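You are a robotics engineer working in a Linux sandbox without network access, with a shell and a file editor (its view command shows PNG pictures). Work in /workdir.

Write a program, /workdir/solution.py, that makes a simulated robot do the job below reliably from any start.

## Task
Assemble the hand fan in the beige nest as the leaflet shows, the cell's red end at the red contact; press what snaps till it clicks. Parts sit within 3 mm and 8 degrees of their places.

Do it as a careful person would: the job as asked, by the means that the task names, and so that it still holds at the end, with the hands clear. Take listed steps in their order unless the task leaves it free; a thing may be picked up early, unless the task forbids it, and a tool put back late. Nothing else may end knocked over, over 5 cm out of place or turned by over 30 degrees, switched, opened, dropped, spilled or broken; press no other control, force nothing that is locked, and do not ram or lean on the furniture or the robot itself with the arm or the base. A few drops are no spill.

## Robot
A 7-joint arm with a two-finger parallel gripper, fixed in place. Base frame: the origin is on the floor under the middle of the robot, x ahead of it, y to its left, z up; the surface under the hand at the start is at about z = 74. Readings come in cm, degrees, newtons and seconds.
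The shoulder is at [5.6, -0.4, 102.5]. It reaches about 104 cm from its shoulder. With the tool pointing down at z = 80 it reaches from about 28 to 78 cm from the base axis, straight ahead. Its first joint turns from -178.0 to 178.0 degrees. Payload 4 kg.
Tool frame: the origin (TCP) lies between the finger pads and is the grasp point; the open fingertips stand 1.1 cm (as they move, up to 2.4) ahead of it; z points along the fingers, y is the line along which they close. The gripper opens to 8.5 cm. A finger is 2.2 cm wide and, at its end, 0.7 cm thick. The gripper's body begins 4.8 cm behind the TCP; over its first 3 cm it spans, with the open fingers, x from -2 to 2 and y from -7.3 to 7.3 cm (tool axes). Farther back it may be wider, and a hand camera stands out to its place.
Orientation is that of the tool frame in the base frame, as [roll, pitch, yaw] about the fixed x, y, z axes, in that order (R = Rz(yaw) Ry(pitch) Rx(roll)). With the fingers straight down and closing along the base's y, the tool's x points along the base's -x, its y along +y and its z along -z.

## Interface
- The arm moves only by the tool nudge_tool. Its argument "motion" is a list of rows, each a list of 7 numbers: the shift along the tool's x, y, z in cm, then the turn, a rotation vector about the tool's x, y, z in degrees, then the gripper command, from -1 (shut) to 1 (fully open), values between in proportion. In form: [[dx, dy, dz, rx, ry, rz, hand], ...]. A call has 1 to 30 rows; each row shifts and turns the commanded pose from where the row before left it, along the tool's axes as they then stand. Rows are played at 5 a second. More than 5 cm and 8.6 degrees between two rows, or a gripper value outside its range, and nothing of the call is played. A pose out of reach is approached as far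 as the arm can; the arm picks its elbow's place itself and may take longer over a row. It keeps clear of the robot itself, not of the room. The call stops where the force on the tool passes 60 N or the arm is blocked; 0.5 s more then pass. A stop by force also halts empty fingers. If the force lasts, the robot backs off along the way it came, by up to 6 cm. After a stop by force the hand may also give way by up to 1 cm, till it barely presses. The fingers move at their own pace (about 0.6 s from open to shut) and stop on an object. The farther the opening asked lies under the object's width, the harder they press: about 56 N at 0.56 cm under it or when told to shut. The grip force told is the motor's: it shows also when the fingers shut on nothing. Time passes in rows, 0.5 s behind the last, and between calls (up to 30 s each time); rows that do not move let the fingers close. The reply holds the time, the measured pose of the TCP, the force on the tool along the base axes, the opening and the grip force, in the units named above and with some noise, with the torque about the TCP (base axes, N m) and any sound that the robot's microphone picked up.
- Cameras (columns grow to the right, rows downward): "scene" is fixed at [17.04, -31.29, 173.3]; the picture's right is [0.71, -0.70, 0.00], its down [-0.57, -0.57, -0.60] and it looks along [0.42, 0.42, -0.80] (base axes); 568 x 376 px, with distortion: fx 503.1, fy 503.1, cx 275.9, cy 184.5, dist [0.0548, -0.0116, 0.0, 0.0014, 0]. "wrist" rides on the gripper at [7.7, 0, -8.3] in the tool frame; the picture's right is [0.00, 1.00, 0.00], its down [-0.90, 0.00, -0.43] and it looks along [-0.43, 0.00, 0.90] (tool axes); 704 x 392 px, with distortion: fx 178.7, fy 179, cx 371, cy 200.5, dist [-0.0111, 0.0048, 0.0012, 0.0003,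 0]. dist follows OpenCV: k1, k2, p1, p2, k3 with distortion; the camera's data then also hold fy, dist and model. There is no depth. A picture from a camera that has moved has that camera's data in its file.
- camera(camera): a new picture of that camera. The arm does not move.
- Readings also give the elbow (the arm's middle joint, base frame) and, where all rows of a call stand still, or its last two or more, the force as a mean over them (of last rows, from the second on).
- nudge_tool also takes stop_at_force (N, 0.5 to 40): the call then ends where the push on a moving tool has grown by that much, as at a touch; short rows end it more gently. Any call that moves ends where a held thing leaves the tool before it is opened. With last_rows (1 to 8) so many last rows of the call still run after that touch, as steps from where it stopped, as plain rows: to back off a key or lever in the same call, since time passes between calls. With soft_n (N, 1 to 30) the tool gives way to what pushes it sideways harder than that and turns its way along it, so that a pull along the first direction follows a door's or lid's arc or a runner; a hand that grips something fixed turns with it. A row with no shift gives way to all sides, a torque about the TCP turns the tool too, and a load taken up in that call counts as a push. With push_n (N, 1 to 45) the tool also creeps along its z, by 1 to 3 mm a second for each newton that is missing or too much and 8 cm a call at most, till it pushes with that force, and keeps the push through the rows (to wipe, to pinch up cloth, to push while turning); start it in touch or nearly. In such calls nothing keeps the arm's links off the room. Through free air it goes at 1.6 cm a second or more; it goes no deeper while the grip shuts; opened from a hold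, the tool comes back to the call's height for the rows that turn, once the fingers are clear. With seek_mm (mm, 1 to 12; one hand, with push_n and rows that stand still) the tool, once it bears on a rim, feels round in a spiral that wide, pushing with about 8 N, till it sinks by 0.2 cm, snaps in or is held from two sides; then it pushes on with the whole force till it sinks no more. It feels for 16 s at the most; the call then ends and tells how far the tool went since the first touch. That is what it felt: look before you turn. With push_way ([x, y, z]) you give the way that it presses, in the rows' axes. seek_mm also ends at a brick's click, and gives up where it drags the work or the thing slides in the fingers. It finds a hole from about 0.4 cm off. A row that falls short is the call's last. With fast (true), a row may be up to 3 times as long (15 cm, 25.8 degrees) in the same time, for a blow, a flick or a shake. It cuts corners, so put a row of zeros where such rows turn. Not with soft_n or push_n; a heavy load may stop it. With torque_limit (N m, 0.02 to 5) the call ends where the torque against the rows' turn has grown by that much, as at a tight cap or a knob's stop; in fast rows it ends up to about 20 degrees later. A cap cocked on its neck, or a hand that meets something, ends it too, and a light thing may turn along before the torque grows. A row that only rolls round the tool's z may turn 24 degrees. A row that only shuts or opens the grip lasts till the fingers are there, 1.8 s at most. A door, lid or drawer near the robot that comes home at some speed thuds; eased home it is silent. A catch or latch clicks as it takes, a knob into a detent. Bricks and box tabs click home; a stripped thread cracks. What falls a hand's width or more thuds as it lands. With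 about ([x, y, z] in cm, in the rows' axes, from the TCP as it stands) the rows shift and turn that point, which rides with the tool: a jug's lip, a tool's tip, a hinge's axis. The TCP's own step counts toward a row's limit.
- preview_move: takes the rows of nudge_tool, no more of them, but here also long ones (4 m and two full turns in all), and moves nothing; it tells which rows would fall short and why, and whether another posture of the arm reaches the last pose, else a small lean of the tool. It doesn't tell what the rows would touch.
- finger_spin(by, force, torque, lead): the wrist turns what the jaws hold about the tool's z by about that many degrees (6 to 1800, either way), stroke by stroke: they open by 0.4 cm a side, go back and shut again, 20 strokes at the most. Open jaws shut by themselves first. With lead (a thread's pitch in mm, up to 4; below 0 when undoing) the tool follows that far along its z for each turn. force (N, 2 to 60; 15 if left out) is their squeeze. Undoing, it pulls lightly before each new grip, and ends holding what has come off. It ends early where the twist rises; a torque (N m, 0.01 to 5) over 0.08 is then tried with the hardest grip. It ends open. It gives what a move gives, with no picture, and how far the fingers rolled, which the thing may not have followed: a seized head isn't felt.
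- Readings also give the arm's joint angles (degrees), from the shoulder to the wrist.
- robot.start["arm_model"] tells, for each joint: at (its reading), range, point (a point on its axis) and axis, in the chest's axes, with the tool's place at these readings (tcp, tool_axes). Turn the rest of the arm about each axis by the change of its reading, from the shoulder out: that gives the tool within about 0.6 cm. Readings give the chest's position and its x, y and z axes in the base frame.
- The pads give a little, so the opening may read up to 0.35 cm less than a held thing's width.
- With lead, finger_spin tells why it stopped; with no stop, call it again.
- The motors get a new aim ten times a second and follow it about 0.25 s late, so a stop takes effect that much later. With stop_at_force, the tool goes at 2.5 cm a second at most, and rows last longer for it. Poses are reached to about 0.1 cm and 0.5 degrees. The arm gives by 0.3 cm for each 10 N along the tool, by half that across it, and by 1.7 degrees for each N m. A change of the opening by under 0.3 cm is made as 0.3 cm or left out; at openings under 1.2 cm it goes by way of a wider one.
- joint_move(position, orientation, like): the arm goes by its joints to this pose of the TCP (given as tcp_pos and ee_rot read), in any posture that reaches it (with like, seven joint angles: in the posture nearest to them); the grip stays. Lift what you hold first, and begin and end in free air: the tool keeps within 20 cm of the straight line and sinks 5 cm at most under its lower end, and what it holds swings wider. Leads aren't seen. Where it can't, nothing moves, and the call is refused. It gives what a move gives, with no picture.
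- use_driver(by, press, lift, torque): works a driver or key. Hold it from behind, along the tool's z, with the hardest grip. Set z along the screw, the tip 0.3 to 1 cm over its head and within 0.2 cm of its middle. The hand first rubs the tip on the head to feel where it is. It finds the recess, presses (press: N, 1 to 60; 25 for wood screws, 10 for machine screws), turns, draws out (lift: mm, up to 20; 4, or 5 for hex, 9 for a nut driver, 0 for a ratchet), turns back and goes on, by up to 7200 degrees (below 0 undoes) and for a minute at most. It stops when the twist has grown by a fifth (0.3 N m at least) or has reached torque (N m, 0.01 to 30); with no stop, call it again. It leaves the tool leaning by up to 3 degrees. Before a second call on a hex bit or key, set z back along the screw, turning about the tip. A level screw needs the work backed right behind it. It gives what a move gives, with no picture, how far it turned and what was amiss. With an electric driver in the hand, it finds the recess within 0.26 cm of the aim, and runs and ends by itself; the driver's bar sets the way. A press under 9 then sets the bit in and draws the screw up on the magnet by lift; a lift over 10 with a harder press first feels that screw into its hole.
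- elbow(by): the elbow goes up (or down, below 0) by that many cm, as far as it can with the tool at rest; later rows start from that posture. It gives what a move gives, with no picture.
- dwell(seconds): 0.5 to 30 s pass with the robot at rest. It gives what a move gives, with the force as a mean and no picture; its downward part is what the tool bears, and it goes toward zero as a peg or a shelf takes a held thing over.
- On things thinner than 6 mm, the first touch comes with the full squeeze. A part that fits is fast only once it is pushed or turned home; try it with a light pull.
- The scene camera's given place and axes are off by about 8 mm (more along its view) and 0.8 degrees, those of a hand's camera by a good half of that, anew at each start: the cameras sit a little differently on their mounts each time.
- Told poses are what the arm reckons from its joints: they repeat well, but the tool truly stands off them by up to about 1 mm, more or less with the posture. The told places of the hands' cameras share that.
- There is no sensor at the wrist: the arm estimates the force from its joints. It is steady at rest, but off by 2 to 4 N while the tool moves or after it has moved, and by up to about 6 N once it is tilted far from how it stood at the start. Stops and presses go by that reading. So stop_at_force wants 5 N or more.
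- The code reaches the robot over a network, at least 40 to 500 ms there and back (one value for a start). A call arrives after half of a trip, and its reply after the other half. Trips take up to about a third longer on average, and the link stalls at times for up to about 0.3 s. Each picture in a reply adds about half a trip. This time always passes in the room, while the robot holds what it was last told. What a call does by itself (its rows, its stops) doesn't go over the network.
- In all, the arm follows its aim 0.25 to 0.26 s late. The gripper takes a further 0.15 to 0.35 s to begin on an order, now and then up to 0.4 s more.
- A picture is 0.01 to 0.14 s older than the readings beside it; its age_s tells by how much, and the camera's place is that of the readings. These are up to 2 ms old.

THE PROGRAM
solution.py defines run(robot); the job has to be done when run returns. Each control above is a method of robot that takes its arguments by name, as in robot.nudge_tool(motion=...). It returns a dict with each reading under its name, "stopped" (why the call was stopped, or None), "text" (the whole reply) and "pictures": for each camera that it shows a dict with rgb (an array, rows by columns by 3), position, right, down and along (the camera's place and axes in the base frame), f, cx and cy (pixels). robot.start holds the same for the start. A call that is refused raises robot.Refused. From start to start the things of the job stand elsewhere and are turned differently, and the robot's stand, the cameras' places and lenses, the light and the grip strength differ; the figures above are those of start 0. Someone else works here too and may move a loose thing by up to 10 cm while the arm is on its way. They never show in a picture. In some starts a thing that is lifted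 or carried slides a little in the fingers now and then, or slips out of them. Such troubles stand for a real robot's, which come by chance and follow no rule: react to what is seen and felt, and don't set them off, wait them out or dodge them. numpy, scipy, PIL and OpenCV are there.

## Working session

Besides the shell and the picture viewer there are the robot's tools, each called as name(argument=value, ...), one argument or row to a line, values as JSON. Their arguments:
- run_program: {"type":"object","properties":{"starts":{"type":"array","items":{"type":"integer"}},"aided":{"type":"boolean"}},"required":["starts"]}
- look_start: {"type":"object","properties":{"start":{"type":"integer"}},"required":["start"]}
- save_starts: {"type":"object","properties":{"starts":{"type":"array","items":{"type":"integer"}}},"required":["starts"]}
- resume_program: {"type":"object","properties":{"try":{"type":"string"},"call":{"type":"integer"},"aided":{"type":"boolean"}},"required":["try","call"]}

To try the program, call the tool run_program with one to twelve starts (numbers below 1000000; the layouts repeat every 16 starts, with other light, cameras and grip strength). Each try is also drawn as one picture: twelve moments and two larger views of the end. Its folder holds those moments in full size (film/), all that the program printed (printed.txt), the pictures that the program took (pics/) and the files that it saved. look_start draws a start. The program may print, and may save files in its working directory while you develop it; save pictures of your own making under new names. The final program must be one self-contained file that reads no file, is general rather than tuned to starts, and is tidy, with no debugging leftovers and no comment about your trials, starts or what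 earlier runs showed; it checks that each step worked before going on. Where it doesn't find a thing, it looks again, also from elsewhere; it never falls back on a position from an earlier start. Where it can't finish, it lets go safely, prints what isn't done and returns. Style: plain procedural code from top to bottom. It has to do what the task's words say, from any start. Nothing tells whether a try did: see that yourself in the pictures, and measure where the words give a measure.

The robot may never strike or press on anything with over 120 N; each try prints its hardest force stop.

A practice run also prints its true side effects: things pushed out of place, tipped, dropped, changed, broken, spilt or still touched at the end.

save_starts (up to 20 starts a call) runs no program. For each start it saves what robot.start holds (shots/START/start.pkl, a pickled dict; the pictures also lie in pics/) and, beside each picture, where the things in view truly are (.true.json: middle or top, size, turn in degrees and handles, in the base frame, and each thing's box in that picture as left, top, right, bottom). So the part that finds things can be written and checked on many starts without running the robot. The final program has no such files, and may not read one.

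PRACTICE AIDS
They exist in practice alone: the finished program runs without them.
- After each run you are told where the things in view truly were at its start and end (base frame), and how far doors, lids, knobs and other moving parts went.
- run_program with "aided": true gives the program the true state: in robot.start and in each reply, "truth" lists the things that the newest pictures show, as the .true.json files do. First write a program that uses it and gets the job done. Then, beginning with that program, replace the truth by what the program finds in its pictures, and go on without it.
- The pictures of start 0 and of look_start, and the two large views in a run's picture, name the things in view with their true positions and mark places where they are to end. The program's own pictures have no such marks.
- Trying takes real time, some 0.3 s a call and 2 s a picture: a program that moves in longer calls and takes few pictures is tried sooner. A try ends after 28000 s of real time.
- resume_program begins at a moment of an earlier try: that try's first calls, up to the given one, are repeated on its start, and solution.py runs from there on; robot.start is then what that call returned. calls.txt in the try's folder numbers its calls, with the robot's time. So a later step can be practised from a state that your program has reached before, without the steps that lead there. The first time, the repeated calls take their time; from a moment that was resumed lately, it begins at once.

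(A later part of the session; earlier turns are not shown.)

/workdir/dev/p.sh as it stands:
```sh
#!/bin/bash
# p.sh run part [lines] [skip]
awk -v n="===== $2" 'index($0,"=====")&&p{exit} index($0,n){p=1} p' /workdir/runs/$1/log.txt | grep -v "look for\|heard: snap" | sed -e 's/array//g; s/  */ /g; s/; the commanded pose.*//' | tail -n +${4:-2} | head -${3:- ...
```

```bash
cd /workdir && cat src/i_fit.py src/ee_fallen.py
```

```text
# ---------------------------------------------------------------- fitting

AIMS = [(0, 0), (0, -0.08), (0, 0.08), (0, 0), (0.09, 0), (-0.09, 0)]  # where to aim, in turn, if a part does not go in


def assembly():
    return joined([(PARTS[name]["shape"], place) for name, place in now["fitted"].items()])


def seat_pose(name):
    """The tool's pose in which the held part is in its seat, with the camera towards the ring where there is a choice."""
    part, held = PARTS[name], now["held"]["pose"]
    seat = now["housing"] @ part["seat"]
    off = heading((seat @ inverse(held))[:3, 0]) - heading(seat[:3, 0]) - 180
    turn = min(range(0, 360, part["period"] if part["period"] >= 180 else 1), key=lambda turn: abs(wrap(off + turn)))
    return seat @ flat(0, 0, 0, turn) @ inverse(held)


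def measure(name):
    """Tells whether a picture shows the held part still in its place in the fingers; it refines that place."""
    picture = snap()
    expected = picture["tool"] @ now["held"]["pose"]
    place, share = fit(PARTS[name]["shape"], expected, [picture], slack_for(name, UPRIGHT, 0.15, 2), others=[(assembly()["solids"], now["housing"])])
    log("  held", share, (inverse(picture["tool"]) @ place)[:2, 3] - now["held"]["pose"][:2, 3], turn_of(place @ inverse(expected))[2], "err", (inverse(now["housing"] @ PARTS[name]["seat"]) @ place)[:3, 3].round(2), truth(name, 1))
    shift = place[:3, 3] - expected[:3, 3]
    if share < 0.3 or norm(shift) > 0.22:
        return False
    now["held"]["pose"] = inverse(picture["tool"]) @ pose(shift / 2) @ expected
    return True


def push(force):
    """Bear down with a force. The arm gives outwards under load, so the push leans a little towards its base."""
    way = unit(-UP - 0.25 * direction(bearing(now["tool"][:3, 3]))) @ now["tool"][:3, :3]
    return play([], rest=6, push_n=force, push_way=list(map(float, way)))


def insert(name):
    """Lower the held part into its seat and let go; if it does not go in, lay it down to be looked at afresh."""
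    part = PARTS[name]
    x, y, _ = apply(inverse(now["housing"] @ part["seat"]), (now["tool"] @ now["held"]["pose"])[:3, 3])
    if now["fitted"] and abs(x) > 1.5 * abs(y):
        travel(pose(np.sign(y) * 9 * now["housing"][:3, 1]) @ raised(seat_pose(name), part["drop"] + 0.6))
    for _ in range(3 if now["held"] else 0):
        if not travel(raised(seat_pose(name), part["drop"] + 0.6)) or not now["held"] or not measure(name):
            break
        seat = pose(now["housing"][:3, :2] @ AIMS[now["attempts"] % len(AIMS)]) @ seat_pose(name)
        now["attempts"] += 1
        move(raised(seat, part["drop"] + 0.2))
        if now["held"]:
            play(route([raised(seat, part["hold off"] or -0.4)], 0.25), stop_at_force=6)
            state("touch")
        limit = seat[2, 3] + part["hold off"] + 0.12 * part["snaps"] + 0.15
        if now["held"] and now["tool"][2, 3] > limit:
            push(10)
            state("!! nudged")
        if not now["held"]:
            break
        if now["tool"][2, 3] < limit:
            turn = heading((inverse(now["housing"]) @ now["tool"] @ now["held"]["pose"])[:3, 0])
            let_go(0.45)
            remember(name, now["housing"] @ part["seat"] @ flat(0, 0, 0, turn), None)
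            return
        move(raised(seat, part["drop"] + 0.6))
    if now["held"]:
        lay(name, UPRIGHT)
        forget(name)


def seated(name, place):
    """Whether a part at this pose is in its seat, or just short of it. A round one looks much alike either way up."""
    period, off = PARTS[name]["period"], inverse(now["housing"] @ PARTS[name]["seat"]) @ place
    shift = middle_of(name, off) - middle_of(name, UPRIGHT)
    straight = period < 180 or abs(wrap(heading(off[:3, 0]), period)) < 8
    return straight and (off[2, 2] if period else abs(off[2, 2])) > 0.98 and norm(shift[:2]) < 0.3 and abs(shift[2]) < 0.45


def press(name):
    """Press a part home with the fingertips, till it clicks if it snaps; tells whether it is home.

    The height at which a part clicks is the gauge for the next ones."""
    part = PARTS[name]
    x, height, opening = part["press"]
    point = apply(now["housing"] @ part["seat"], (x, 0, height + tip_length(opening) + now["gauge"]))
    home = hand(point, heading(-now["housing"][:3, 0]))
    if not travel(raised(home, 3)):
        return False
    set_opening(opening)
    move(raised(home, 1.2))
    for force in (6, 8):
        if now["tool"][2, 3] > point[2] + 0.45:
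            play(route([raised(home, -0.4)], 0.25), stop_at_force=force)
    first = now["tool"][2, 3] - point[2]
    if first < 0.45:
        for force in (10, 18, 26, 34, 40, 45):
            push(force)
            if now["clicked"] or not part["snaps"]:
                break
        else:
            play(route([raised(now["tool"], -0.3)], 0.1), rest=4)
    proud = now["tool"][2, 3] - point[2]
    log("pressed", first, proud, force, now["reply"]["contact_force"], now["clicked"], now["gauge"])
    retreat(3.5)
    if now["clicked"] and abs(proud) < 0.4:
        now["gauge"] += 0.7 * proud
        return True
    return -0.25 < proud < (0.05 if part["snaps"] else 0.22)


def centred(housing, picture, parts):
    """The housing's pose, set sideways by the change of tint along its outline; both sides count alike."""
    start = now["nest"] @ HOUSING_IN_NEST
    start = start @ pose(((inverse(start) @ housing)[0, 3], 0, 0))
    head, top = 3.82 if "grille" in parts else 2.63, 2.64 if "cover" in parts else 1.02
    outlines = [loop(circle(5), head, 0.3), line((6, -2, top), (18.3, -2, top)) + line((18.3, 2, top), (6, 2, top))]
    tints = {**picture, "image": 900 * picture["image"] / (picture["image"].sum(axis=2, keepdims=True) + 30)}
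    samples = [visible_edges(model(outline), start, picture) for outline in outlines]
    edges = [find_edges(tints, pixels, normals, 3.5) for _, pixels, normals in samples]

    def misses(values):
        rows = [values / (0.3, 1.5, 2, 2)]
        for swell, (points, pixels, normals), (offsets, strengths) in zip(values[2:], samples, edges):
            moved = project(picture, apply(start @ flat(0, values[0], 0, values[1]), points))
            rows.append(np.clip(strengths / 15, 0, 1) ** 2 * (np.sum((moved - pixels) * normals, axis=1) + swell - offsets))
        return np.concatenate(rows)

    y, yaw = least_squares(misses, np.zeros(4), loss="soft_l1", f_scale=0.3).x[:2]
    return start @ flat(0, y, 0, yaw)


def inspect(name, expected):
    """Look at a part in its seat; gives its place in the housing, if it is there and the housing still lies in the nest."""
    shape, now["opening"] = PARTS[name]["shape"], 5
    travel(camera_over(middle_of(name, expected), yaw_and_lean(now["tool"])[0], 0, 17, 0.1))
    picture = snap()
    place, share = fit(shape, expected, [picture], slack_for(name, UPRIGHT, 0.2, 3), others=[(assembly()["solids"], now["housing"])])
    housing = place
    if now["fitted"]:
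        housing = fit(assembly(), now["housing"], [picture], (0.1, 0.1, 0, 0, 0, 0.5), (3, 2, 1.5, 1.2), [(shape["solids"], place)])[0]
    if norm((inverse(now["nest"] @ HOUSING_IN_NEST) @ housing)[:3, 3]) < 0.4:
        housing = centred(housing, picture, [*now["fitted"], name])
    off = inverse(now["nest"] @ HOUSING_IN_NEST) @ housing
    log("SEATED", name, share, 0, ((inverse(housing) @ place)[:3, 3] - PARTS[name]["seat"][:3, 3])[:2], wrap(heading((inverse(housing) @ place)[:3, 0]), 180), "housing", off[:2, 3], heading(off[:3, 0]), truth(name, 1))
    if share < 0.35 or norm(off[:3, 3]) > 0.3:
        return None
    now["housing"] = housing
    if not now["fitted"]:
        place = housing
    return inverse(housing) @ place if seated(name, place) else None


def install(name):
    """Fetch a part, fit it, press it home and check it; tells whether that is done."""
    part, presses = PARTS[name], 0
    now.update(missed=[], attempts=0)
    for _ in range(24):
        if name not in now["things"] and not look_for(name):
            return False
        place = now["things"][name]["place"]
        if presses < 2 and seated(name, place):
            presses += 1
            forget(name)
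            seat = part["seat"] @ flat(0, 0, 0, heading((inverse(now["housing"]) @ place)[:3, 0]))
            if part["press"] and not press(name):
                continue
            place = inspect(name, now["housing"] @ seat)
            if place is None and presses == 2 and now["clicked"]:
                place = seat
            if place is not None:
                now["loose"].remove(name)
                now["fitted"][name] = place
                now["built"] += [bulk(body, now["housing"] @ place) for body in (HOUSING_BODIES if name == "housing" else [part["shape"]])]
                return True
        elif fetch(name):
            presses = 0
            insert(name)
    return False


def run(robot):
    wake(robot)
    try:
        if survey():
            for name in PARTS:
                if not install(name):
                    break
    except robot.Refused as refusal:
        print("The robot refused a move:", refusal)
    if now["held"]:
        lay(now["held"]["name"], now["held"]["rest"])
    retreat(10)
    print("Not fitted: " + ", ".join(now["loose"]) if now["loose"] else "The fan is assembled.")
# ---------------------------------------------------------------- finding a part that has fallen

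def size_of(shape):
    return norm(np.ptp(shape["edges"][:, :3], axis=0))


def surroundings():
    """The nest and what has been fitted, as one model."""
    return joined([(NEST["shape"], now["nest"])] + [(PARTS[name]["shape"], now["housing"] @ place) for name, place in now["fitted"].items()])


def without_the_known(picture):
    """Blank out the leaflet, the wall, the floor, the other loose parts and the bare plate of the nest."""
    shape, eye = picture["clear"].shape, picture["pose"][:3, 3]
    v, u = np.indices(shape).reshape(2, -1)
    rays = np.c_[(u - picture["cx"]) / picture["f"], (v - picture["cy"]) / picture["fy"], np.ones(len(u))] @ picture["pose"][:3, :3].T
    points = eye + rays * (TABLE + 0.1 - eye[2]) / np.minimum(rays[:, 2:], -0.05)
    picture["clear"].flat[hidden(now["screens"], eye, points) | (distance(now["table"], points) > 3)] = 0
    maps, logs = colour_maps(picture), np.log(picture["image"] + 12)
    plate = hidden(joined([(NEST_PLATE, now["nest"])])["solids"], eye, points).reshape(shape)
    bare = plate & (picture["clear"] > 0) & (maps[list(COLOURS).index("beige")] > 128)
    if bare.sum() > 200:
        tints = logs[..., ::2] - logs[..., 1:2]
        maps[:, plate & (norm(tints - np.median(tints[bare], axis=0)) < 0.045)] = 0
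    others = np.zeros(shape, np.uint8)
    for name, thing in now["things"].items():
        pixels = project(picture, apply(thing["place"], PARTS[name]["shape"]["edges"][:, :3]))
        if pixels.min() > -999 and name != "housing":
            cv2.fillConvexPoly(others, cv2.convexHull(np.round(pixels).astype(np.int32)), 1)
    maps[:, cv2.dilate(others, np.ones((5, 5), np.uint8)) > 0] //= 3
    return picture


def attitudes(part):
    """The ways that a fallen part may be turned: a small one can lie on any side, a large one only leans."""
    size = size_of(part["shape"])
    step = np.clip(110 / size, 8, 30) if size > 5 else 30
    tilts = [np.zeros(3)] + [count * step * axis for count in range(-5, 7) for axis in np.eye(3)[:2] if count and (size < 5 or abs(count) < 4)]
    return [flat(0, 0, 0, yaw) @ pose(turn=tilt) for tilt in tilts for yaw in np.arange(0, part["period"] or 90, 0.7 * step)]


def guesses_in_space(part, pictures, point, span):
    """Poses near a point at which the pictures agree on the part's colours; the likeliest first."""
    shape, size = part["shape"], size_of(part["shape"])
    step = 0.2 if size < 5 else 0.35
    low, reach = np.r_[point[:2] - span - size, TABLE], np.r_[2 * (span + size), 2 * (span + size), 7.5]
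    counts = (reach / step).astype(int)
    grid = low + step * np.moveaxis(np.indices(counts), 0, 3)
    own = np.unique(shape["spots"][:, 6].astype(int))
    values, seen = zip(*(agreement(picture, grid, own[:, None, None, None]) for picture in pictures))
    volume = np.zeros((len(COLOURS), *counts), np.float32)
    volume[own] = (np.sum(np.array(values) * np.array(seen)[:, None], axis=0) / np.maximum(np.sum(seen, axis=0), min(2, len(pictures)))) ** 2
    volume[0] = 1 - volume.max(axis=0)
    taken = [thing["bulk"] for thing in now["things"].values()] + now["screens"] + surroundings()["solids"]
    anchors = {}
    for colour in own:
        cells = np.argwhere(volume[colour] > 0.3)
        cells = cells[norm(low[:2] + step * cells[:, :2] - point[:2]) < span + size / 2]
        for planes in taken:
            cells = cells[distance(planes, low + step * cells) > 0.1]
        anchors[colour] = cells[np.argsort(-volume[colour][tuple(cells.T)])[:6000]]
    found = []
    for attitude in attitudes(part):
        places, normals, colours = spots_of(shape, attitude)
        heights = apply(attitude, shape["edges"][:, :3])[:, 2]
        places[colours == 0, 2] = heights.mean()
        covered = hidden(shape["solids"], 99 * attitude[2, :3], apply(inverse(attitude), places + 0.05 * normals))
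        shown = (normals[:, 2] > 0.45) & ~(covered & (colours > 0))
        places, colours = places[shown], colours[shown]
        if colours[0] and len(anchors[colours[0]]):
            cells = np.clip(anchors[colours[0]][:, None] + np.round((places - places[0]) / step).astype(int), 0, counts - 1)
            scores = likeness(volume[colours, cells[..., 0], cells[..., 1], cells[..., 2]], True, colours)
            foot = step * cells[:, 0, 2] - places[0, 2] + heights.min()
            scores *= np.where(np.minimum(np.abs(foot), np.abs(foot - PLATE)) < 0.1 + step, 1, 0.7 * (foot > 0))
            for _ in range(2):
                best = cells[scores.argmax(), 0]
                found.append((scores.max(), pose(low + step * best - places[0]) @ attitude))
                scores[norm(cells[:, 0] - best) * step < 1.5] = 0
    return [place for _, place in sorted(found, key=lambda guess: -guess[0])]


def rating(shape, place, pictures, solids):
    """How well a pose agrees with the edges and colours in all pictures, and how many edges speak for it.

    A pose on the nest counts for less, since much there looks like a small part."""
    hits, values, colours = [], [], []
    placed = joined([(shape, place)])
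    spots = placed["spots"]
    for picture in pictures:
        eye = picture["pose"][:3, 3]
        offsets, strengths = find_edges(picture, *visible_edges(shape, place, picture, [(solids, UPRIGHT)])[1:], 1.2)
        hits.extend((np.abs(offsets) < 0.8) & (strengths > 6))
        shown = spots[(np.sum(spots[:, 3:6] * unit(eye - spots[:, :3]), axis=1) > 0.3) & (spots[:, 5] > 0.3)]
        shown = shown[~hidden(placed["solids"], eye, shown[:, :3] + 0.05 * shown[:, 3:6])]
        value, seen = agreement(picture, shown[:, :3], shown[:, 6].astype(int))
        values.extend(value[seen])
        colours.extend(shown[seen, 6])
    if len(hits) < 20 or not values:
        return 0, 0
    own = np.array([np.mean(np.array(values)[np.array(colours) == colour]) for colour in set(colours)])
    tint = np.prod(0.1 + 0.9 * own) ** (0.5 / len(own)) * min(1, 0.4 + 1.5 * own.min())
    points = apply(place, shape["edges"][:, :3])
    plate = bulk(NEST_PLATE, now["nest"])
    sunk = max(TABLE - points[:, 2].min(), -distance(plate, points).min())
    buried = min(distance(planes, points.mean(axis=0)) for planes in solids) < -0.3
    gap = min([points[:, 2].min() - TABLE] + [distance(planes, points[::3]).min() for planes in solids])
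    quality = np.mean(hits) * tint * np.clip(1.6 - 3 * sunk, 0, 1) * np.clip(1.5 - gap, 0.6, 1) * (not buried)
    doubt = 0.85 if distance(plate[:-1], points.mean(axis=0)) < 0 else 1
    return quality * doubt, quality * doubt ** 2.5 * sum(hits) ** 0.3


def varied(places, centre, quota):
    """The poses in their order, but only so many for any one spot."""
    kept, middles = [], np.zeros((0, 3))
    for place in places:
        if np.sum(norm(middles - apply(place, centre)) < 2.5) < quota:
            kept.append(place)
            middles = np.vstack([middles, apply(place, centre)])
    return kept


def search(name, pictures, point, span):
    """The likeliest poses of a part that may lie anyhow near a point."""
    shape, solids = PARTS[name]["shape"], surroundings()["solids"]
    centre = shape["edges"][:, :3].mean(axis=0)
    places = guesses_in_space(PARTS[name], pictures, point, span)
    for quota, count, reaches, others in ((70, 180, (5, 3), []), (10, 24, (4, 3, 2, 1.5, 1.2), [(solids, UPRIGHT)])):
        places = [fit(shape, place, pictures, (0.5, 0.5, 0.5, 15, 15, 15), reaches, others, pose(apply(place, centre)))[0]
                  for place in varied(places, centre, quota)[:count]]
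        places.sort(key=lambda place: -rating(shape, place, pictures, solids)[1])
    return varied(places, centre, 1)


def polished(shape, place, pictures, solids):
    """The best of the fits that start from tilts round a found pose."""
    for tilt in (10, 5):
        middle = pose(apply(place, shape["edges"][:, :3].mean(axis=0)))
        starts = [middle @ pose(turn=tilt * direction(angle)) @ inverse(middle) @ place for angle in range(0, 360, 45)]
        places = [fit(shape, start, pictures, (0.5, 0.5, 0.5, 5, 5, 5), (6, 4, 3, 2, 1.2), [(solids, UPRIGHT)], middle)[0] for start in starts]
        place = max([place] + places, key=lambda one: rating(shape, one, pictures, solids)[1])
    return place


def levelled(name, place):
    """The nearest pose in which a part lies plainly on the table."""
    rest = PARTS[name]["rests"][-1][0]
    level = flat(0, 0, TABLE, heading(place[:3, 0 if standing(rest) else 2])) @ rest
    return pose((middle_of(name, place) - middle_of(name, level)) * (1, 1, 0)) @ level


def settled(name, place, pictures):
    """How sure a found pose is, the pose, and the way the part rests if it lies plainly on the table."""
    shape, rest, solids = PARTS[name]["shape"], PARTS[name]["rests"][-1][0], surroundings()["solids"]
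    place = polished(shape, place, pictures, solids)
    level = fit(shape, levelled(name, place), pictures, (0.3, 0.3, 0, 0, 0, 5), (3, 2, 1.5, 1.2), [(solids, UPRIGHT)])[0]
    (quality, score), (level_quality, level_score) = (rating(shape, one, pictures, solids) for one in (place, level))
    if name == "cell":
        place = max((place @ pose(0.9 * UP, (roll, 0, 0)) @ pose(-0.9 * UP) for roll in range(-90, 91, 2)), key=lambda one: one[2, 2])
    tilt = abs(np.diff(np.degrees(np.arccos(np.clip((level[2, 2], place[2, 2]), -1, 1))))[0])
    apart = norm(middle_of(name, place) - middle_of(name, level))
    if (tilt < 20 and level_score > (0.72 if clear_of_all(name, level, 0.3) else 0.9) * score) or (tilt < 4 and apart < 0.2):
        return max(quality, level_quality), level, rest
    return quality, place, None
```

```bash
cd /workdir && dev/p.sh 035_start84 cell 90; cat dev/w.py; ls runs/035_start84 | head -20
```

```text
[c192 p45] seen cell (True, 0.78, ([ 74.478, -33.935, 74.9 ]), ([ 0.26 , 0.227, -0. ])) TRUE [74.4, -34.0] foot 74.0 yaw -143.0 tilt 0
[c194 p45] take False 1.71 36.68 [29.675 22.1 ] miss 0.07
[c196 p46] gripped 1.81 25.5 0.87 [-0.035 -0.027] [-1.365 -0.035 2.711] [ 0. 0. -0.1]
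[c196 p46] lay at [ 60.343 -29.107 74. ] -28.0 [ 32.974 -17.534]
[c199 p47] laid [0.02 0.02 0.03]
[c204 p48] seen cell (True, 0.91, ([ 60.311, -29.022, 74.9 ]), ([-0.032, 0.085, 0. ])) TRUE [60.3, -29.1] foot 74.0 yaw 152.0 tilt 0
[c206 p48] take True 2.29 -28.17 [-0. -0.] miss 0.02
[c208 p49] gripped 1.81 25.2 0.86 [-0.006 -0.072] [-0.02 -0.055 3.102] [ 0. 0. -0.1]
[c209 p49] !! stopped in row 20: the held thing left the tool
[c221 p55] look near cell 0.88 False at [14. 9.4 -0.3] tilt 0 TRUE d 0.1 tilt 23
[c223 p55] take True 0.19 85.4 [ 0. -0.] miss 0.08
[c225 p56] gripped 1.81 25.9 0.81 [-0.056 -0.073] [-0.005 -0.073 3.095] [ 0. 0. -0.8]
[c226 p56] !! stopped in row 6: the held thing left the tool
[c237 p61] seen cell (True, 0.47, ([75.257, 6.141, 74.9 ]), ([0.027, 0.027, 0. ])) TRUE [75.1, 6.0] foot 73.7 yaw -78.0 tilt 146
[c237 p61] rescue {'cost': 15.14, 'width': 6.3, 'opening': 7.5, 'left': 0.0, 'room': 0.32}
[c239 p61] take None 0.32 11.8 [19.577 4.091] miss 0.13
[c241 p62] gripped 6.51 34.3 0.82 [-0.081 -0.06 ] [-0.105 -0.015 2.909] [ 0. 0. -0.5]
[c255 p68] look near cell 0.86 False at [ 6.7 21.3 -0.3] tilt 0 TRUE d 0.1 tilt 146
[c255 p68] rescue {'cost': 30.08, 'width': 6.3, 'opening': 7.5, 'left': 0.0, 'room': 0.56}
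[c257 p68] take None 0.56 11.87 [48.931 10.284] miss 0.08
[c259 p69] gripped 6.51 34.2 0.99 [ 0.024 -0.053] [-0.767 -0.017 2.466] [ 0. 0. -0.5]
[c273 p75] look near cell 0.88 False at [ 6.7 21.3 -0.3] tilt 0 TRUE d 0.2 tilt 146
[c273 p75] rescue {'cost': 56.42, 'width': 6.3, 'opening': 7.5, 'left': 0.0, 'room': 0.26}
[c275 p75] take None 0.26 11.71 [19.584 4.06 ] miss 0.05
[c277 p76] gripped 6.51 33.7 0.96 [-0.034 -0.001] [ 0.488 -0.017 2.446] [ 0. 0. -0.2]
[c291 p82] look near cell 0.86 False at [ 6.7 21.3 -0.3] tilt 0 TRUE d 0.2 tilt 146
[c291 p82] rescue {'cost': 65.38, 'width': 6.3, 'opening': 7.5, 'left': 0.0, 'room': 0.38}
[c291 p82] !! drag [-3. 0. 0.]
[c309 p89] look near cell 0.8 False at [ 6.2 21.4 -0.3] tilt 0 TRUE d 0.1 tilt 118
[c309 p89] rescue {'cost': 57.74, 'width': 6.3, 'opening': 7.5, 'left': 0.0, 'room': 0.37}
[c311 p89] take None 0.37 9.0 [59.261 9.389] miss 0.04
[c313 p90] gripped 6.49 34.1 0.71 [0.049 0.01 ] [-1.149 -0.021 1.926] [ 0. 0. -2.]
[c327 p96] look near cell 0.89 False at [ 6.2 21.5 -0.3] tilt 0 TRUE d 0.1 tilt 120
[c327 p96] rescue {'cost': 81.95, 'width': 6.3, 'opening': 7.5, 'left': 0.0, 'room': 0.31}
[c329 p96] take None 0.31 8.61 [39.549 5.988] miss 0.07
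[c331 p97] gripped 6.49 34.4 0.97 [-0.004 -0.01 ] [-0.971 -0.028 2.641] [ 0. 0. -0.4]
[c345 p103] look near cell 0.84 False at [ 6.2 21.5 -0.3] tilt 0 TRUE d 0.1 tilt 120
[c345 p103] rescue {'cost': 101.12, 'width': 6.3, 'opening': 7.5, 'left': 0.0, 'room': 0.31}
[c347 p103] take None 0.31 8.31 [19.79 2.892] miss 0.13
[c349 p104] gripped 6.49 34.6 0.92 [0.008 0.035] [ 0.459 -0.02 2.467] [ 0. 0. -0.9]
[c363 p110] look near cell 0.86 False at [ 6.3 21.5 -0.3] tilt 0 TRUE d 0.2 tilt 121
[c363 p110] rescue {'cost': 109.65, 'width': 6.3, 'opening': 7.5, 'left': 0.0, 'room': 0.39}
[c363 p110] !! drag [-3. 0. 0.]
[c381 p117] look near cell 0.85 False at [ 6. 21.3 -0.3] tilt 0 TRUE d 0.1 tilt 69
[c381 p117] rescue {'cost': 104.55, 'width': 6.3, 'opening': 7.5, 'left': 0.0, 'room': 0.61}
[c383 p117] take None 0.61 10.91 [58.915 11.359] miss 0.12
[c385 p118] gripped 6.49 34.4 0.9 [0.028 0.041] [-0.693 -0.03 2.604] [ 0. 0. -1.1]
[c399 p124] look near cell 0.87 False at [ 6. 21.4 -0.3] tilt 0 TRUE d 0.1 tilt 69
[c399 p124] rescue {'cost': 123.1, 'width': 6.3, 'opening': 7.5, 'left': 0.0, 'room': 0.32}
[c401 p124] take None 0.32 10.48 [58.999 10.913] miss 0.07
[c403 p125] gripped 6.49 34.8 0.91 [ 0.013 -0.032] [-1.994 -0.025 1.824] [ 0. 0. -0.4]
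[c417 p131] look near cell 0.84 False at [ 6. 21.4 -0.3] tilt 0 TRUE d 0.1 tilt 69
[c417 p131] FAILED cell
"""offline helpers on top of src"""
import sys,os,glob,pickle,time; sys.path.insert(0,'/workdir/dev')
from u import save,grid,NAMES
for _f in sorted(glob.glob('/workdir/src/*.py')): exec(compile(open(_f).read(),_f,'exec'))
np.set_printoptions(precision=3,suppress=True,linewidth=170)
def lp(run,n,state=True):
    q=pickle.load(open(glob.glob(f'/workdir/runs/{run}/p{n:03d}.pkl')[0],'rb'))
    if state: now.clear(); now.update(q['now'])
    q['image']=cv2.GaussianBlur(q['rgb'].astype(np.float32),(0,0),0.6)
    return place_picture(q)
def masked(p):
    im=p['rgb'].copy(); c=cv2.findContours(p['clear'],cv2.RETR_LIST,1)[0]; cv2.drawContours(im,c,-1,(0,255,0),1); return im
def survey_set(s):
    x=pickle.load(open('/workdir/dev/cals.pkl','rb'))[s]; P=[lp(f'01?_start{s}',n) for n in range(1,13)]
    now['correction']=pose(x[:3],x[3:6]); return [place_picture(p) for p in P],flat(x[6],x[7],74,x[8]),P[-1]['truth']
def crop(p,c=(371,215),w=150,k=3):
    im=p['rgb'][max(0,c[1]-w*2//3):c[1]+w*2//3,c[0]-w:c[0]+w]; im=cv2.resize(im,None,fx=k,fy=k,interpolation=cv2.INTER_CUBIC); cv2.putText(im,f"p{p['n']} c{p['call']}",(5,20),0,.6,(255,255,0),2); return im
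def sheet(run,ns,cols=4,**k): save('t',grid([crop(lp(run,n),**k) for n in ns],cols))
def show(pic,shape,place,size=400,others=(),box=None,text=''):
    pts,px,nm=visible_edges(shape,place,pic,others)
    if len(px)==0: return np.zeros((size,size,3),np.uint8)
    lo,hi=px.min(0),px.max(0); c=(lo+hi)/2; w=(hi-lo).max()*1.2+10
    if box is not None: c=project(pic,apply(place,box[0])); w=box[1]
    k=size/w; M=np.array([[k,0,size/2-k*c[0]],[0,k,size/2-k*c[1]]])
    im=cv2.warpAffine(np.ascontiguousarray(pic['rgb']),M,(size,size),flags=cv2.INTER_CUBIC); im=(255*(im/255)**.75).astype(np.uint8)
    off,st=find_edges(pic,px,nm,1.2)
    for p,o,s in zip(px,off,st):
        q=M@[*p,1]; cv2.circle(im,(int(round(q[0]*16)),int(round(q[1]*16))),18,(0,255,0) if abs(o)<0.8 and s>6 else (255,0,0),-1,cv2.LINE_AA,4)
    cv2.putText(im,f"p{pic.get('n')} {text}",(4,16),0,.5,(255,255,0),1); return im
calls.txt
ck_black.pkl
ck_board.pkl
ck_cell.pkl
ck_housing.pkl
ck_motor.pkl
ck_port.pkl
ck_red.pkl
ck_rotor.pkl
film
film.png
log.txt
p001.pkl
p002.pkl
p003.pkl
p004.pkl
p005.pkl
p006.pkl
p007.pkl
p008.pkl
```

```bash
cd /workdir && dev/p.sh 035_start88 motor 70
```

```text
[c53 p18] seen motor (True, 0.91, ([48.151, 0.002, 75.15 ]), ([ 0.082, -0.2 , 0. ])) TRUE [48.4, 0.1] foot 74.0 yaw -71.0 tilt 0
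[c55 p18] take True 2.47 0.0 [ 0. -0.] miss 0.06
[c57 p19] gripped 2.37 28.1 0.73 [0.121 0. ] [0.162 0.011 3.175] [0. 0. 0.]
[c58 p19] !! stopped in row 5: the held thing left the tool
[c70 p25] look near motor 0.5 True at [ 12.5 -17.1 -0.2] tilt 100 TRUE d 0.4 tilt 87
[c76 p28] look near motor 0.35 True at [-0.7 -3.1 1.6] tilt 30 TRUE d 19.0 tilt 87
[c112 p46] look near motor 0.5 True at [ 12.5 -17.1 -0.2] tilt 97 TRUE d 0.4 tilt 87
[c118 p49] look near motor 0.34 True at [-2.6 -0.3 1.3] tilt 8 TRUE d 22.2 tilt 87
[c130 p55] look near motor 0.43 True at [ 12.6 -17.3 -0.2] tilt 165 TRUE d 0.6 tilt 87
[c142 p61] look near motor 0.34 True at [-1.1 1.8 1. ] tilt 148 TRUE d 23.0 tilt 87
[c148 p64] look near motor 0.33 True at [ 2.3 -1.7 1.3] tilt 104 TRUE d 18.2 tilt 87
[c154 p67] look near motor 0.33 True at [-1.1 -2.3 1.3] tilt 19 TRUE d 19.8 tilt 87
[c166 p73] look near motor 0.39 True at [ 2.7 -1.4 1.2] tilt 94 TRUE d 18.2 tilt 87
[c173 p76] look near motor 0.34 True at [-2.3 1.6 1.8] tilt 18 TRUE d 23.6 tilt 87
[c191 p85] look near motor 0.37 True at [0.4 1.8 1.2] tilt 150 TRUE d 22.1 tilt 87
[c197 p88] look near motor 0.39 True at [-1.1 2.6 1.5] tilt 100 TRUE d 23.6 tilt 87
[c203 p91] look near motor 0.39 True at [-1.1 2.3 1.6] tilt 87 TRUE d 23.4 tilt 87
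[c231 p105] look near motor 0.54 True at [-53.9 12.3 0.3] tilt 75 TRUE d 72.3 tilt 87
[c231 p105] rescue None
[c231 p105] !! drag None
[c240 p110] look near motor 0.5 True at [-53.9 9.6 -0.1] tilt 87 TRUE d 71.3 tilt 87
[c244 p112] look near motor 0.18 True at [-54.1 25.1 -0.4] tilt 90 TRUE d 78.6 tilt 87
[c244 p112] look near motor 0.18 True at [-54.1 25.1 -0.4] tilt 90 TRUE d 78.6 tilt 87
[c246 p113] look near motor 0.77 True at [-53.7 24.2 0.4] tilt 63 TRUE d 77.7 tilt 87
[c246 p113] rescue None
[c246 p113] !! drag None
[c251 p116] look near motor 0 True 
[c295 p137] look near motor 0.36 True at [1.4 1.9 1.3] tilt 75 TRUE d 21.7 tilt 87
[c301 p140] look near motor 0.36 True at [-0.7 -2.2 1.7] tilt 21 TRUE d 19.6 tilt 87
[c307 p143] look near motor 0.39 True at [-0.1 2.4 1.4] tilt 61 TRUE d 22.9 tilt 87
[c319 p149] look near motor 0.19 True at [-33.9 -35.2 0.6] tilt 108 TRUE d 49.8 tilt 87
[c331 p155] look near motor 0.44 True at [ 2.8 -0.7 1.2] tilt 91 TRUE d 18.7 tilt 87
[c337 p158] look near motor 0.32 True at [-0.8 -3.1 1.6] tilt 28 TRUE d 19.1 tilt 87
[c349 p164] look near motor 0.37 True at [ 0.9 -2.4 1.3] tilt 22 TRUE d 18.4 tilt 87
[c355 p167] look near motor 0.34 True at [-1.9 1.7 1.4] tilt 31 TRUE d 23.4 tilt 87
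[c361 p170] look near motor 0.31 True at [0.1 2.5 1.5] tilt 18 TRUE d 22.9 tilt 87
[c373 p176] look near motor 0.5 True at [ 12.5 -17.1 -0.2] tilt 98 TRUE d 0.4 tilt 87
[c379 p179] look near motor 0.31 True at [-0.8 -3. 1.4] tilt 31 TRUE d 19.1 tilt 87
[c385 p182] look near motor 0.32 True at [ 1.6 -3.1 1.7] tilt 36 TRUE d 17.5 tilt 87
[c403 p191] look near motor 0.45 True at [ 13.3 -17.5 -0.1] tilt 81 TRUE d 1.2 tilt 87
[c421 p200] look near motor 0.27 True at [ 55.8 -35. 0.2] tilt 142 TRUE d 47.1 tilt 87
[c427 p203] look near motor 0.29 True at [ 67.8 -20.4 0.4] tilt 96 TRUE d 55.7 tilt 87
[c433 p206] look near motor 0.19 True at [ 68.7 -21.1 -0.2] tilt 175 TRUE d 56.6 tilt 87
[c433 p206] rescue {'cost': 25.15, 'width': 2.38, 'opening': 3.58, 'left': 2.0, 'room': 0.6}
[c435 p206] take None 0.6 -114.12 [-21.124 -53.925] miss 0.07
[c437 p207] gripped 2.44 34.0 0.43 [-0.038 0.034] [0.43 0.062 2.76 ] [-0.3 0.1 -0. ]
[c437 p207] lay at [46.518 2.896 74.041] 64.0 [-16.554 -34.201]
[c440 p208] laid [-0.03 -0.06 -0.01]
[c444 p209] seen motor (True, 0.92, ([46.458, 2.725, 75.15 ]), ([-0.043, -0.135, 0. ])) TRUE [46.6, 2.8] foot 74.0 yaw 121.0 tilt 0
[c446 p209] take True 2.47 3.82 [ 0. -0.] miss 0.05
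[c448 p210] gripped 2.37 29.3 0.67 [0.084 0.017] [ 0.141 -0.008 3.173] [0. 0. 0.]
[c449 p210] !! stopped in row 4: the held thing left the tool
[c461 p216] look near motor 0.7 False at [ 11.3 -12.9 -0. ] tilt 0 TRUE d 0.1 tilt 0
[c463 p216] take True 2.47 2.22 [ 0. -0.] miss 0.1
[c465 p217] gripped 2.37 28.7 0.55 [0.006 0.048] [ 0.013 -0.031 3.227] [ 0. 0. -0.]
[c466 p217] !! stopped in row 16: the held thing left the tool
[c478 p223] look near motor 0.54 True at [-4.1 0.3 1.4] tilt 85 TRUE d 0.8 tilt 90
[c484 p226] look near motor 0.52 True at [-4.1 0.3 1.3] tilt 87 TRUE d 0.8 tilt 90
[c484 p226] rescue {'cost': 197.19, 'width': 2.38, 'opening': 3.58, 'left': 72.0, 'room': 0.11}
[c486 p226] take None 0.11 -104.34 [-1.274 25.827] miss 0.1
[c488 p227] gripped 2.31 23.2 0.94 [-0.223 0.046] [-0.462 -0.041 2.398] [ 0.1 0.6 -0. ]
[c490 p228] !! comes free 0.2 0.18
[c490 p228] lay at [59.061 24.999 75.113] 114.0 [ 15.334 -34.577]
[c494 p229] laid [ 0.11 0.01 -0.12]
[c508 p235] look near motor 0.43 True at [-11.4 -4.4 -0.1] tilt 93 TRUE d 0.3 tilt 90
[c514 p238] look near motor 0.37 True at [-2.5 1.3 1.4] tilt 32 TRUE d 10.6 tilt 90
[c515 p238] FAILED motor
```

```bash
cd /workdir && dev/p.sh 035_start90 cover 70
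```

```text
[c223 p50] seen cover (True, 0.97, ([ 43.079, -37.998, 74.875]), ([-0.354, -0.162, 0. ])) TRUE [43.1, -38.1] foot 74.0 yaw -67.0 tilt 0
[c225 p50] take True 2.3 -65.6 [-0. -0.] miss 0.05
[c227 p51] gripped 4.01 28.4 0.87 [-0.059 0.086] [-0.646 0.063 2.744] [0. 0. 0.4]
[c230 p52] held 0.9 [0.002 0.009] 0.04 err [-0.04 -0.02 2.26] TRUE [0.04 0.2 ] foot 2.2 yaw -90.0 tilt 1
[c232 p52] touch [-0.06 0.03 0.4 ] F [-1.2, -1.2, -0.5] w 4.01 stop
[c233 p52] !! nudged [-0.04 0.05 0.4 ] F [-0.6, -0.5, 10.9] w 4.01 
[c236 p53] held 0.89 [0.004 0.001] 0.09 err [-0.05 -0.07 2.19] TRUE [0.04 0.1 ] foot 2.1 yaw -89.0 tilt 0
[c238 p53] touch [0.02 0.03 0.4 ] F [-0.9, -0.8, -0.4] w 4.01 stop
[c239 p53] !! nudged [0.02 0.03 0.4 ] F [-0.1, -0.5, 9.4] w 4.01 
[c242 p54] held 0.9 [-0.005 0.003] 0.15 err [-0.07 0.01 2.17] TRUE [0.04 0.2 ] foot 2.1 yaw -89.0 tilt 0
[c244 p54] touch [0.05 0.1 0.4 ] F [0.2, -0.2, -0.7] w 4.01 stop
[c245 p54] !! nudged [0.06 0.11 0.41] F [1.0, 0.1, 9.1] w 4.01 
[c246 p54] lay at [ 41.308 -12.997 74. ] -80.0 [0.194 0.089]
[c249 p55] laid [0.03 0.07 0.01]
[c263 p61] look near cover 0.64 False at [ 10.5 -12.5 -0.3] tilt 0 TRUE d 0.2 tilt 0
[c265 p61] take True 1.21 -79.28 [-0. -0.] miss 0.1
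[c267 p62] gripped 4.01 28.7 0.87 [0. 0.148] [-0.59 0.066 2.784] [0. 0. 0.8]
[c268 p62] !! stopped in row 6: the held thing left the tool
[c280 p68] look near cover 0.37 True at [11.4 -5.4 0.9] tilt 4 TRUE d 0.3 tilt 0
[c286 p71] look near cover 0.37 True at [11.4 -5.4 0.9] tilt 3 TRUE d 0.3 tilt 0
[c292 p74] look near cover 0.34 True at [11.5 -5.1 1. ] tilt 1 TRUE d 0.2 tilt 0
[c298 p77] look near cover 0.3 True at [ 6.2 -3.8 1.6] tilt 11 TRUE d 5.6 tilt 0
[c334 p95] look near cover 0.35 True at [11.4 -5.4 0.9] tilt 4 TRUE d 0.3 tilt 0
[c340 p98] look near cover 0.35 True at [11.4 -5. 1.1] tilt 0 TRUE d 0.3 tilt 0
[c346 p101] look near cover 0.37 True at [11.4 -5.4 0.8] tilt 3 TRUE d 0.3 tilt 0
[c370 p113] look near cover 0.34 True at [11.4 -5.4 0.9] tilt 4 TRUE d 0.3 tilt 0
[c376 p116] look near cover 0.32 True at [11.4 -5.1 1. ] tilt 0 TRUE d 0.2 tilt 0
[c382 p119] look near cover 0.33 True at [11.4 -5.4 0.9] tilt 5 TRUE d 0.3 tilt 0
[c394 p125] look near cover 0.3 True at [ 8.3 -4.3 1. ] tilt 2 TRUE d 3.3 tilt 0
[c400 p128] look near cover 0.33 True at [ 6.4 -3.8 1.5] tilt 9 TRUE d 5.4 tilt 0
[c412 p134] look near cover 0.35 True at [11.4 -4.9 1.1] tilt 2 TRUE d 0.4 tilt 0
[c436 p146] rescue {'cost': 9.66, 'width': 3.93, 'opening': 5.13, 'left': 0.0, 'room': 0.3}
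[c438 p146] take None 0.3 -98.05 [5.04 8.423] miss 0.05
[c440 p147] gripped 4.03 34.0 0.71 [-0.008 0.07 ] [-0.151 0.071 2.966] [0. 0.1 1.5]
[c440 p147] lay at [ 41.308 -12.997 73.98 ] -80.0 [-1.925 9.767]
[c443 p148] laid [ 0.14 -0.01 0.12]
[c447 p149] seen cover (True, 0.97, ([ 41.429, -13.025, 74.875]), ([ 0.121, -0.028, 0. ])) TRUE [41.6, -13.1] foot 74.0 yaw -80.0 tilt 0
[c449 p149] take True 1.13 -78.51 [-0. -0.] miss 0.06
[c451 p150] gripped 4.01 28.6 0.87 [-0.05 0.033] [-0.619 0.07 2.801] [0. 0. 0.9]
[c453 p151] held 0.9 [-0.019 0.004] -0.01 err [0.03 0.01 2.1 ] TRUE [0.14 0.2 ] foot 2.1 yaw -90.0 tilt 0
[c455 p151] touch [-0.02 0.02 0.39] F [0.3, -1.7, 0.1] w 4.01 stop
[c456 p151] !! nudged [-0.01 0.04 0.39] F [-0.1, -0.3, 10.3] w 4.01 
[c459 p152] held 0.9 [0.004 0.001] 0.05 err [0.04 0.05 2.21] TRUE [0.15 0.3 ] foot 2.2 yaw -90.0 tilt 0
[c461 p152] touch [ 0.07 -0.03 0.41] F [-0.5, -0.7, -0.8] w 4.01 stop
[c462 p152] !! nudged [ 0.07 -0.01 0.37] F [-1.8, -1.7, 10.5] w 4.01 
[c465 p153] held 0.9 [-0.007 0.004] 0.2 err [-0.13 -0.04 2.19] TRUE [0.04 0.2 ] foot 2.2 yaw -90.0 tilt 0
[c467 p153] touch [-0.07 0.02 0.37] F [-0.1, -2.0, 0.0] w 4.01 stop
[c468 p153] !! nudged [-0.04 0.06 0.37] F [-0.4, -0.7, 10.1] w 4.01 
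[c469 p153] lay at [ 41.308 -12.997 74. ] -80.0 [ 0.32 -0.19]
[c472 p154] laid [0.07 0.03 0.01]
[c486 p160] look near cover 0.62 False at [ 10.5 -12.5 -0.3] tilt 0 TRUE d 0.3 tilt 0
[c488 p160] take True 1.2 -79.2 [-0. -0.] miss 0.07
[c490 p161] gripped 4.01 28.4 0.88 [-0.038 0.088] [-0.66 0.063 2.736] [0. 0. 0.5]
[c492 p162] held 0.89 [0.013 0.003] -0.01 err [-0.01 -0.02 2.19] TRUE [0.14 0.2 ] foot 2.2 yaw -89.0 tilt 0
[c494 p162] touch [-0.02 0.02 0.39] F [-0.2, -0.3, -0.5] w 4.01 stop
[c495 p162] !! nudged [-0.01 0.04 0.38] F [0.3, -0.1, 10.4] w 4.01 
[c498 p163] held 0.89 [0.005 0.004] 0.11 err [0.01 0.06 2.27] TRUE [0.15 0.3 ] foot 2.2 yaw -89.0 tilt 0
[c500 p163] touch [-0.04 -0.11 0.36] F [-0.5, -2.3, -0.2] w 4.01 stop
[c501 p163] !! nudged [-0.03 -0.08 0.34] F [-1.0, -0.7, 11.0] w 4.01 
[c504 p164] held 0.88 [-0.003 0.001] 0.17 err [-0.02 0.12 2.16] TRUE [0.05 0.3 ] foot 2.2 yaw -89.0 tilt 0
[c506 p164] touch [-0.03 0.08 0.36] F [0.0, -0.5, -0.5] w 4.01 stop
[c507 p164] !! nudged [-0.03 0.1 0.36] F [-0.5, -1.0, 9.4] w 4.01 
[c508 p164] lay at [ 41.308 -12.997 74. ] -80.0 [-0.007 0.064]
[c511 p165] laid [ 0.01 -0.06 -0.02]
[c525 p171] look near cover 0.64 False at [ 10.6 -12.5 -0.3] tilt 0 TRUE d 0.2 tilt 0
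[c528 p171] take True 1.23 -79.12 [-0. -0.] miss 0.07
[c530 p172] gripped 4.01 28.7 0.86 [-0.04 0.125] [-0.6 0.052 2.756] [0. 0. 0.6]
[c532 p173] held 0.91 [0.021 0.003] -0.03 err [-0.02 -0.01 2.25] TRUE [0.04 0.2 ] foot 2.2 yaw -89.0 tilt 0
[c534 p173] touch [ 0.02 -0.01 0.38] F [-0.1, -2.0, -0.3] w 4.01 stop
[c535 p173] !! nudged [0.01 0.01 0.37] F [-0.7, -0.5, 10.1] w 4.01 
```

```bash
cd /workdir && dev/p.sh 035_start90 cover 70 72; grep -n "SEATED\|pressed" runs/035_start90/log.txt | sed -e 's/array//g; s/  */ /g' | cut -c1-170
```

```text
[c538 p174] held 0.9 [-0.003 0.002] 0.07 err [-0.06 -0.06 2.22] TRUE [0.04 0.1 ] foot 2.2 yaw -90.0 tilt 0
[c540 p174] touch [ 0.08 -0.01 0.37] F [-0.9, -1.1, 0.0] w 4.01 stop
[c541 p174] !! nudged [0.08 0.01 0.36] F [-0.9, -1.3, 10.0] w 4.01 
[c544 p175] held 0.93 [0.011 0.004] 0.12 err [-0.02 -0.07 2.21] TRUE [0.04 0.1 ] foot 2.2 yaw -89.0 tilt 0
[c546 p175] touch [-0.11 0.02 1.24] F [-0.6, -1.8, -0.7] w 4.01 stop
[c547 p175] !! nudged [-0.13 0.02 0.91] F [2.0, -2.2, 8.6] w 4.01 
[c548 p175] lay at [ 41.308 -12.997 74. ] -80.0 [-0.4 -0.076]
[c551 p176] laid [ 0.11 -0.05 0.42]
[c552 p176] laid [ 0.03 0.04 -0.07]
[c566 p182] look near cover 0.63 False at [ 10.5 -12.5 -0.3] tilt 0 TRUE d 0.3 tilt 0
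[c568 p182] take True 1.26 -78.87 [-0. -0.] miss 0.11
[c570 p183] gripped 4.01 28.2 0.84 [-0.093 0.175] [-0.646 0.071 2.77 ] [0. 0. 1.4]
[c573 p184] held 0.88 [0.003 0.002] 0.02 err [-0.01 0.06 2.18] TRUE [0.04 0.2 ] foot 2.1 yaw -90.0 tilt 0
[c575 p184] touch [-0.03 -0.04 0.43] F [-0.6, -0.9, 0.1] w 4.01 stop
[c576 p184] !! nudged [-0.01 -0.01 0.43] F [-1.3, 0.4, 10.1] w 4.01 
[c579 p185] held 0.86 [-0.004 0.001] -0.01 err [ 0.03 -0.04 2.16] TRUE [0.14 0.2 ] foot 2.1 yaw -90.0 tilt 0
[c581 p185] touch [-0.03 -0.07 0.42] F [-0.1, -1.8, -0.4] w 4.01 stop
[c582 p185] !! nudged [-0.02 -0.07 0.4 ] F [0.9, -1.3, 9.4] w 4.01 
[c585 p186] held 0.89 [-0.008 0.003] -0.02 err [-0.09 -0.02 2.21] TRUE [0.04 0.2 ] foot 2.1 yaw -89.0 tilt 0
[c587 p186] touch [0.02 0.16 0.44] F [-1.1, -1.6, -0.2] w 4.01 stop
[c588 p186] !! nudged [0.02 0.16 0.44] F [-1.2, -2.3, 9.4] w 4.01 
[c589 p186] lay at [ 41.308 -12.997 74. ] -80.0 [-0.037 0.018]
[c592 p187] laid [ 0.05 -0.08 0.03]
[c606 p193] look near cover 0.62 False at [ 10.6 -12.6 -0.3] tilt 0 TRUE d 0.3 tilt 0
[c608 p193] take True 1.29 -78.79 [-0. -0.] miss 0.1
[c610 p194] gripped 4.01 28.8 0.87 [-0.022 0.188] [-0.636 0.064 2.73 ] [0. 0. 1.2]
[c612 p195] held 0.92 [0.004 0.002] 0.01 err [-0.02 0.01 2.13] TRUE [0.14 0.2 ] foot 2.1 yaw -89.0 tilt 0
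[c614 p195] touch [0. 0.03 0.38] F [-0.3, -2.5, -0.5] w 4.01 stop
[c615 p195] !! nudged [-0. 0.05 0.38] F [-1.1, -1.6, 9.6] w 4.01 
[c618 p196] held 0.85 [-0.002 0.002] 0.01 err [-0.04 -0.02 2.27] TRUE [0.04 0.2 ] foot 2.2 yaw -89.0 tilt 0
[c620 p196] touch [0.07 0.02 0.34] F [0.3, -1.9, -0.4] w 4.01 stop
[c621 p196] !! nudged [0.08 0.04 0.34] F [0.7, -1.6, 9.8] w 4.01 
[c624 p197] held 0.95 [-0.004 0.002] -0.01 err [ 0.01 -0.02 2.18] TRUE [0.14 0.2 ] foot 2.2 yaw -90.0 tilt 0
[c626 p197] touch [-0.02 -0.04 0.54] F [-0.2, -2.1, -0.3] w 4.01 stop
[c627 p197] !! nudged [-0.08 -0.04 0.33] F [0.8, -1.0, 9.6] w 4.01 
[c628 p197] lay at [ 41.308 -12.997 74. ] -80.0 [-0.066 -0.408]
[c631 p198] laid [ 0.15 -0.08 -0.04]
[c645 p204] look near cover 0.64 False at [ 10.7 -12.4 -0.3] tilt 0 TRUE d 0.2 tilt 0
[c648 p204] take True 1.13 -78.48 [-0. -0.] miss 0.06
[c650 p205] gripped 4.01 28.0 0.86 [-0.061 0.095] [-0.579 0.07 2.737] [0. 0. 1.3]
[c652 p206] held 0.89 [-0.009 0.003] 0.02 err [0. 0.03 2.13] TRUE [0.04 0.2 ] foot 2.1 yaw -89.0 tilt 0
[c654 p206] touch [-0.07 0.02 0.39] F [-0.7, -2.6, -0.4] w 4.01 stop
[c655 p206] !! nudged [-0.05 0.02 0.39] F [-0.6, -1.1, 10.5] w 4.01 
[c658 p207] held 0.88 [0.002 0.003] -0.01 err [ 0. -0.01 2.2 ] TRUE [0.14 0.2 ] foot 2.2 yaw -89.0 tilt 0
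[c660 p207] touch [-0.05 -0.15 0.16] F [-1.0, -2.6, -0.2] w 4.01 stop
[c668 p207] pressed 0.13 -0.01 18 [-2.2, -1.5, 20.1] True -0.01
[c672 p208] SEATED cover 0.95 0 [ 0.024 -0.019] 0.04 housing [ 0.028 -0.114] 0.25 TRUE [0.04 0. ] foot 0.0 yaw -90.0 tilt 0
11:[c51 p17] SEATED housing 0.91 0 [ 0. -0.011] -0.01 housing [-0.014 0.03 ] -0.07 TRUE [7.1 0.21] foot 0.0 yaw -90.0 tilt 0
19:[c70 p20] pressed 0.14 0.0 18 [-2.6, -0.5, 18.8] True 0.0
20:[c74 p21] SEATED motor 0.71 0 [0.162 0.001] 27.57 housing [-0.132 0.103] 0.35 TRUE [0.12 0.14] foot -0.0 yaw -168.0 tilt 0
28:[c96 p24] pressed 0.14 -0.01 40 [-6.0, -1.6, 42.8] True 0.0
29:[c100 p25] SEATED rotor 1.0 0 [-0. 0.013] -6.03 housing [0.019 0.094] 0.39 TRUE [0.04 0.17] foot -0.0 yaw -4.0 tilt 0
41:[c129 p31] pressed 0.03 -0.0 10 [-1.6, -1.0, 11.9] False -0.01
42:[c132 p32] SEATED board 0.72 0 [ 0.001 -0.059] -0.03 housing [0.085 0.09 ] 0.08 TRUE [ 0.04 -0.03] foot -0.0 yaw -91.0 tilt 0
52:[c155 p36] pressed -0.0 -0.02 10 [-3.8, 0.0, 10.8] False -0.01
53:[c158 p37] SEATED port 0.8 0 [ 0.109 -0.075] 0.19 housing [ 0.043 -0.1 ] 0.12 TRUE [ 0.07 -0.15] foot -0.0 yaw 91.0 tilt 0
60:[c175 p40] pressed -0.02 -0.04 10 [-2.2, -0.6, 10.6] False -0.01
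61:[c178 p41] SEATED black contact 0.78 0 [ 0.054 -0.058] 0.67 housing [ 0.013 -0.104] 0.04 TRUE [ 0.08 -0.05] foot -0.0 yaw -89.0 tilt 0
68:[c196 p44] pressed -0.04 -0.05 10 [-2.6, -1.2, 10.5] False -0.01
69:[c199 p45] SEATED red contact 0.84 0 [ 0.02 -0.011] 0.2 housing [ 0.036 -0.115] 0.11 TRUE [0.09 0.05] foot -0.0 yaw -90.0 tilt 0
76:[c218 p48] pressed -0.01 -0.03 10 [-2.2, -1.1, 10.9] False -0.01
77:[c221 p49] SEATED cell 0.97 0 [ 0.101 -0.139] -0.79 housing [ 0.045 -0.118] 0.53 TRUE [0.08 0.06] foot -0.0 yaw -90.0 tilt 0
207:[c668 p207] pressed 0.13 -0.01 18 [-2.2, -1.5, 20.1] True -0.01
208:[c672 p208] SEATED cover 0.95 0 [ 0.024 -0.019] 0.04 housing [ 0.028 -0.114] 0.25 TRUE [0.04 0. ] foot 0.0 yaw -90.0 tilt 0
227:[c715 p219] pressed 0.13 -0.03 10 [-0.3, -1.5, 11.3] True -0.02
228:[c718 p220] SEATED key 0.81 0 [ 0.065 -0.078] 89.83 housing [ 0.044 -0.045] 0.2 TRUE [0.08 0.07] foot 0.0 yaw 173.0 tilt 0
247:[c762 p231] pressed 0.05 0.03 10 [-1.5, -1.0, 10.3] True -0.04
248:[c765 p232] SEATED knob 0.79 0 [ 0.032 -0.056] 89.63 housing [ 0.031 -0.012] 0.2 TRUE [0.07 0.05] foot 0.0 yaw 175.0 tilt 0
261:[c796 p238] pressed 0.12 -0.04 26 [-2.1, -1.5, 28.3] True -0.02
262:[c800 p239] SEATED grille 0.82 0 [-0.038 0.036] 18.97 housing [0.134 0.071] 0.12 TRUE [0.07 0.18] foot 0.0 yaw 29.0 tilt 0
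270:[c818 p242] pressed 0.2 0.02 18 [-0.8, -1.9, 18.9] True -0.05
271:[c822 p243] SEATED cap 0.72 0 [-0.048 0.032] -14.12 housing [0.212 0.076] 0.13 TRUE [0.07 0.1 ] foot -0.0 yaw 46.0 tilt 0
```

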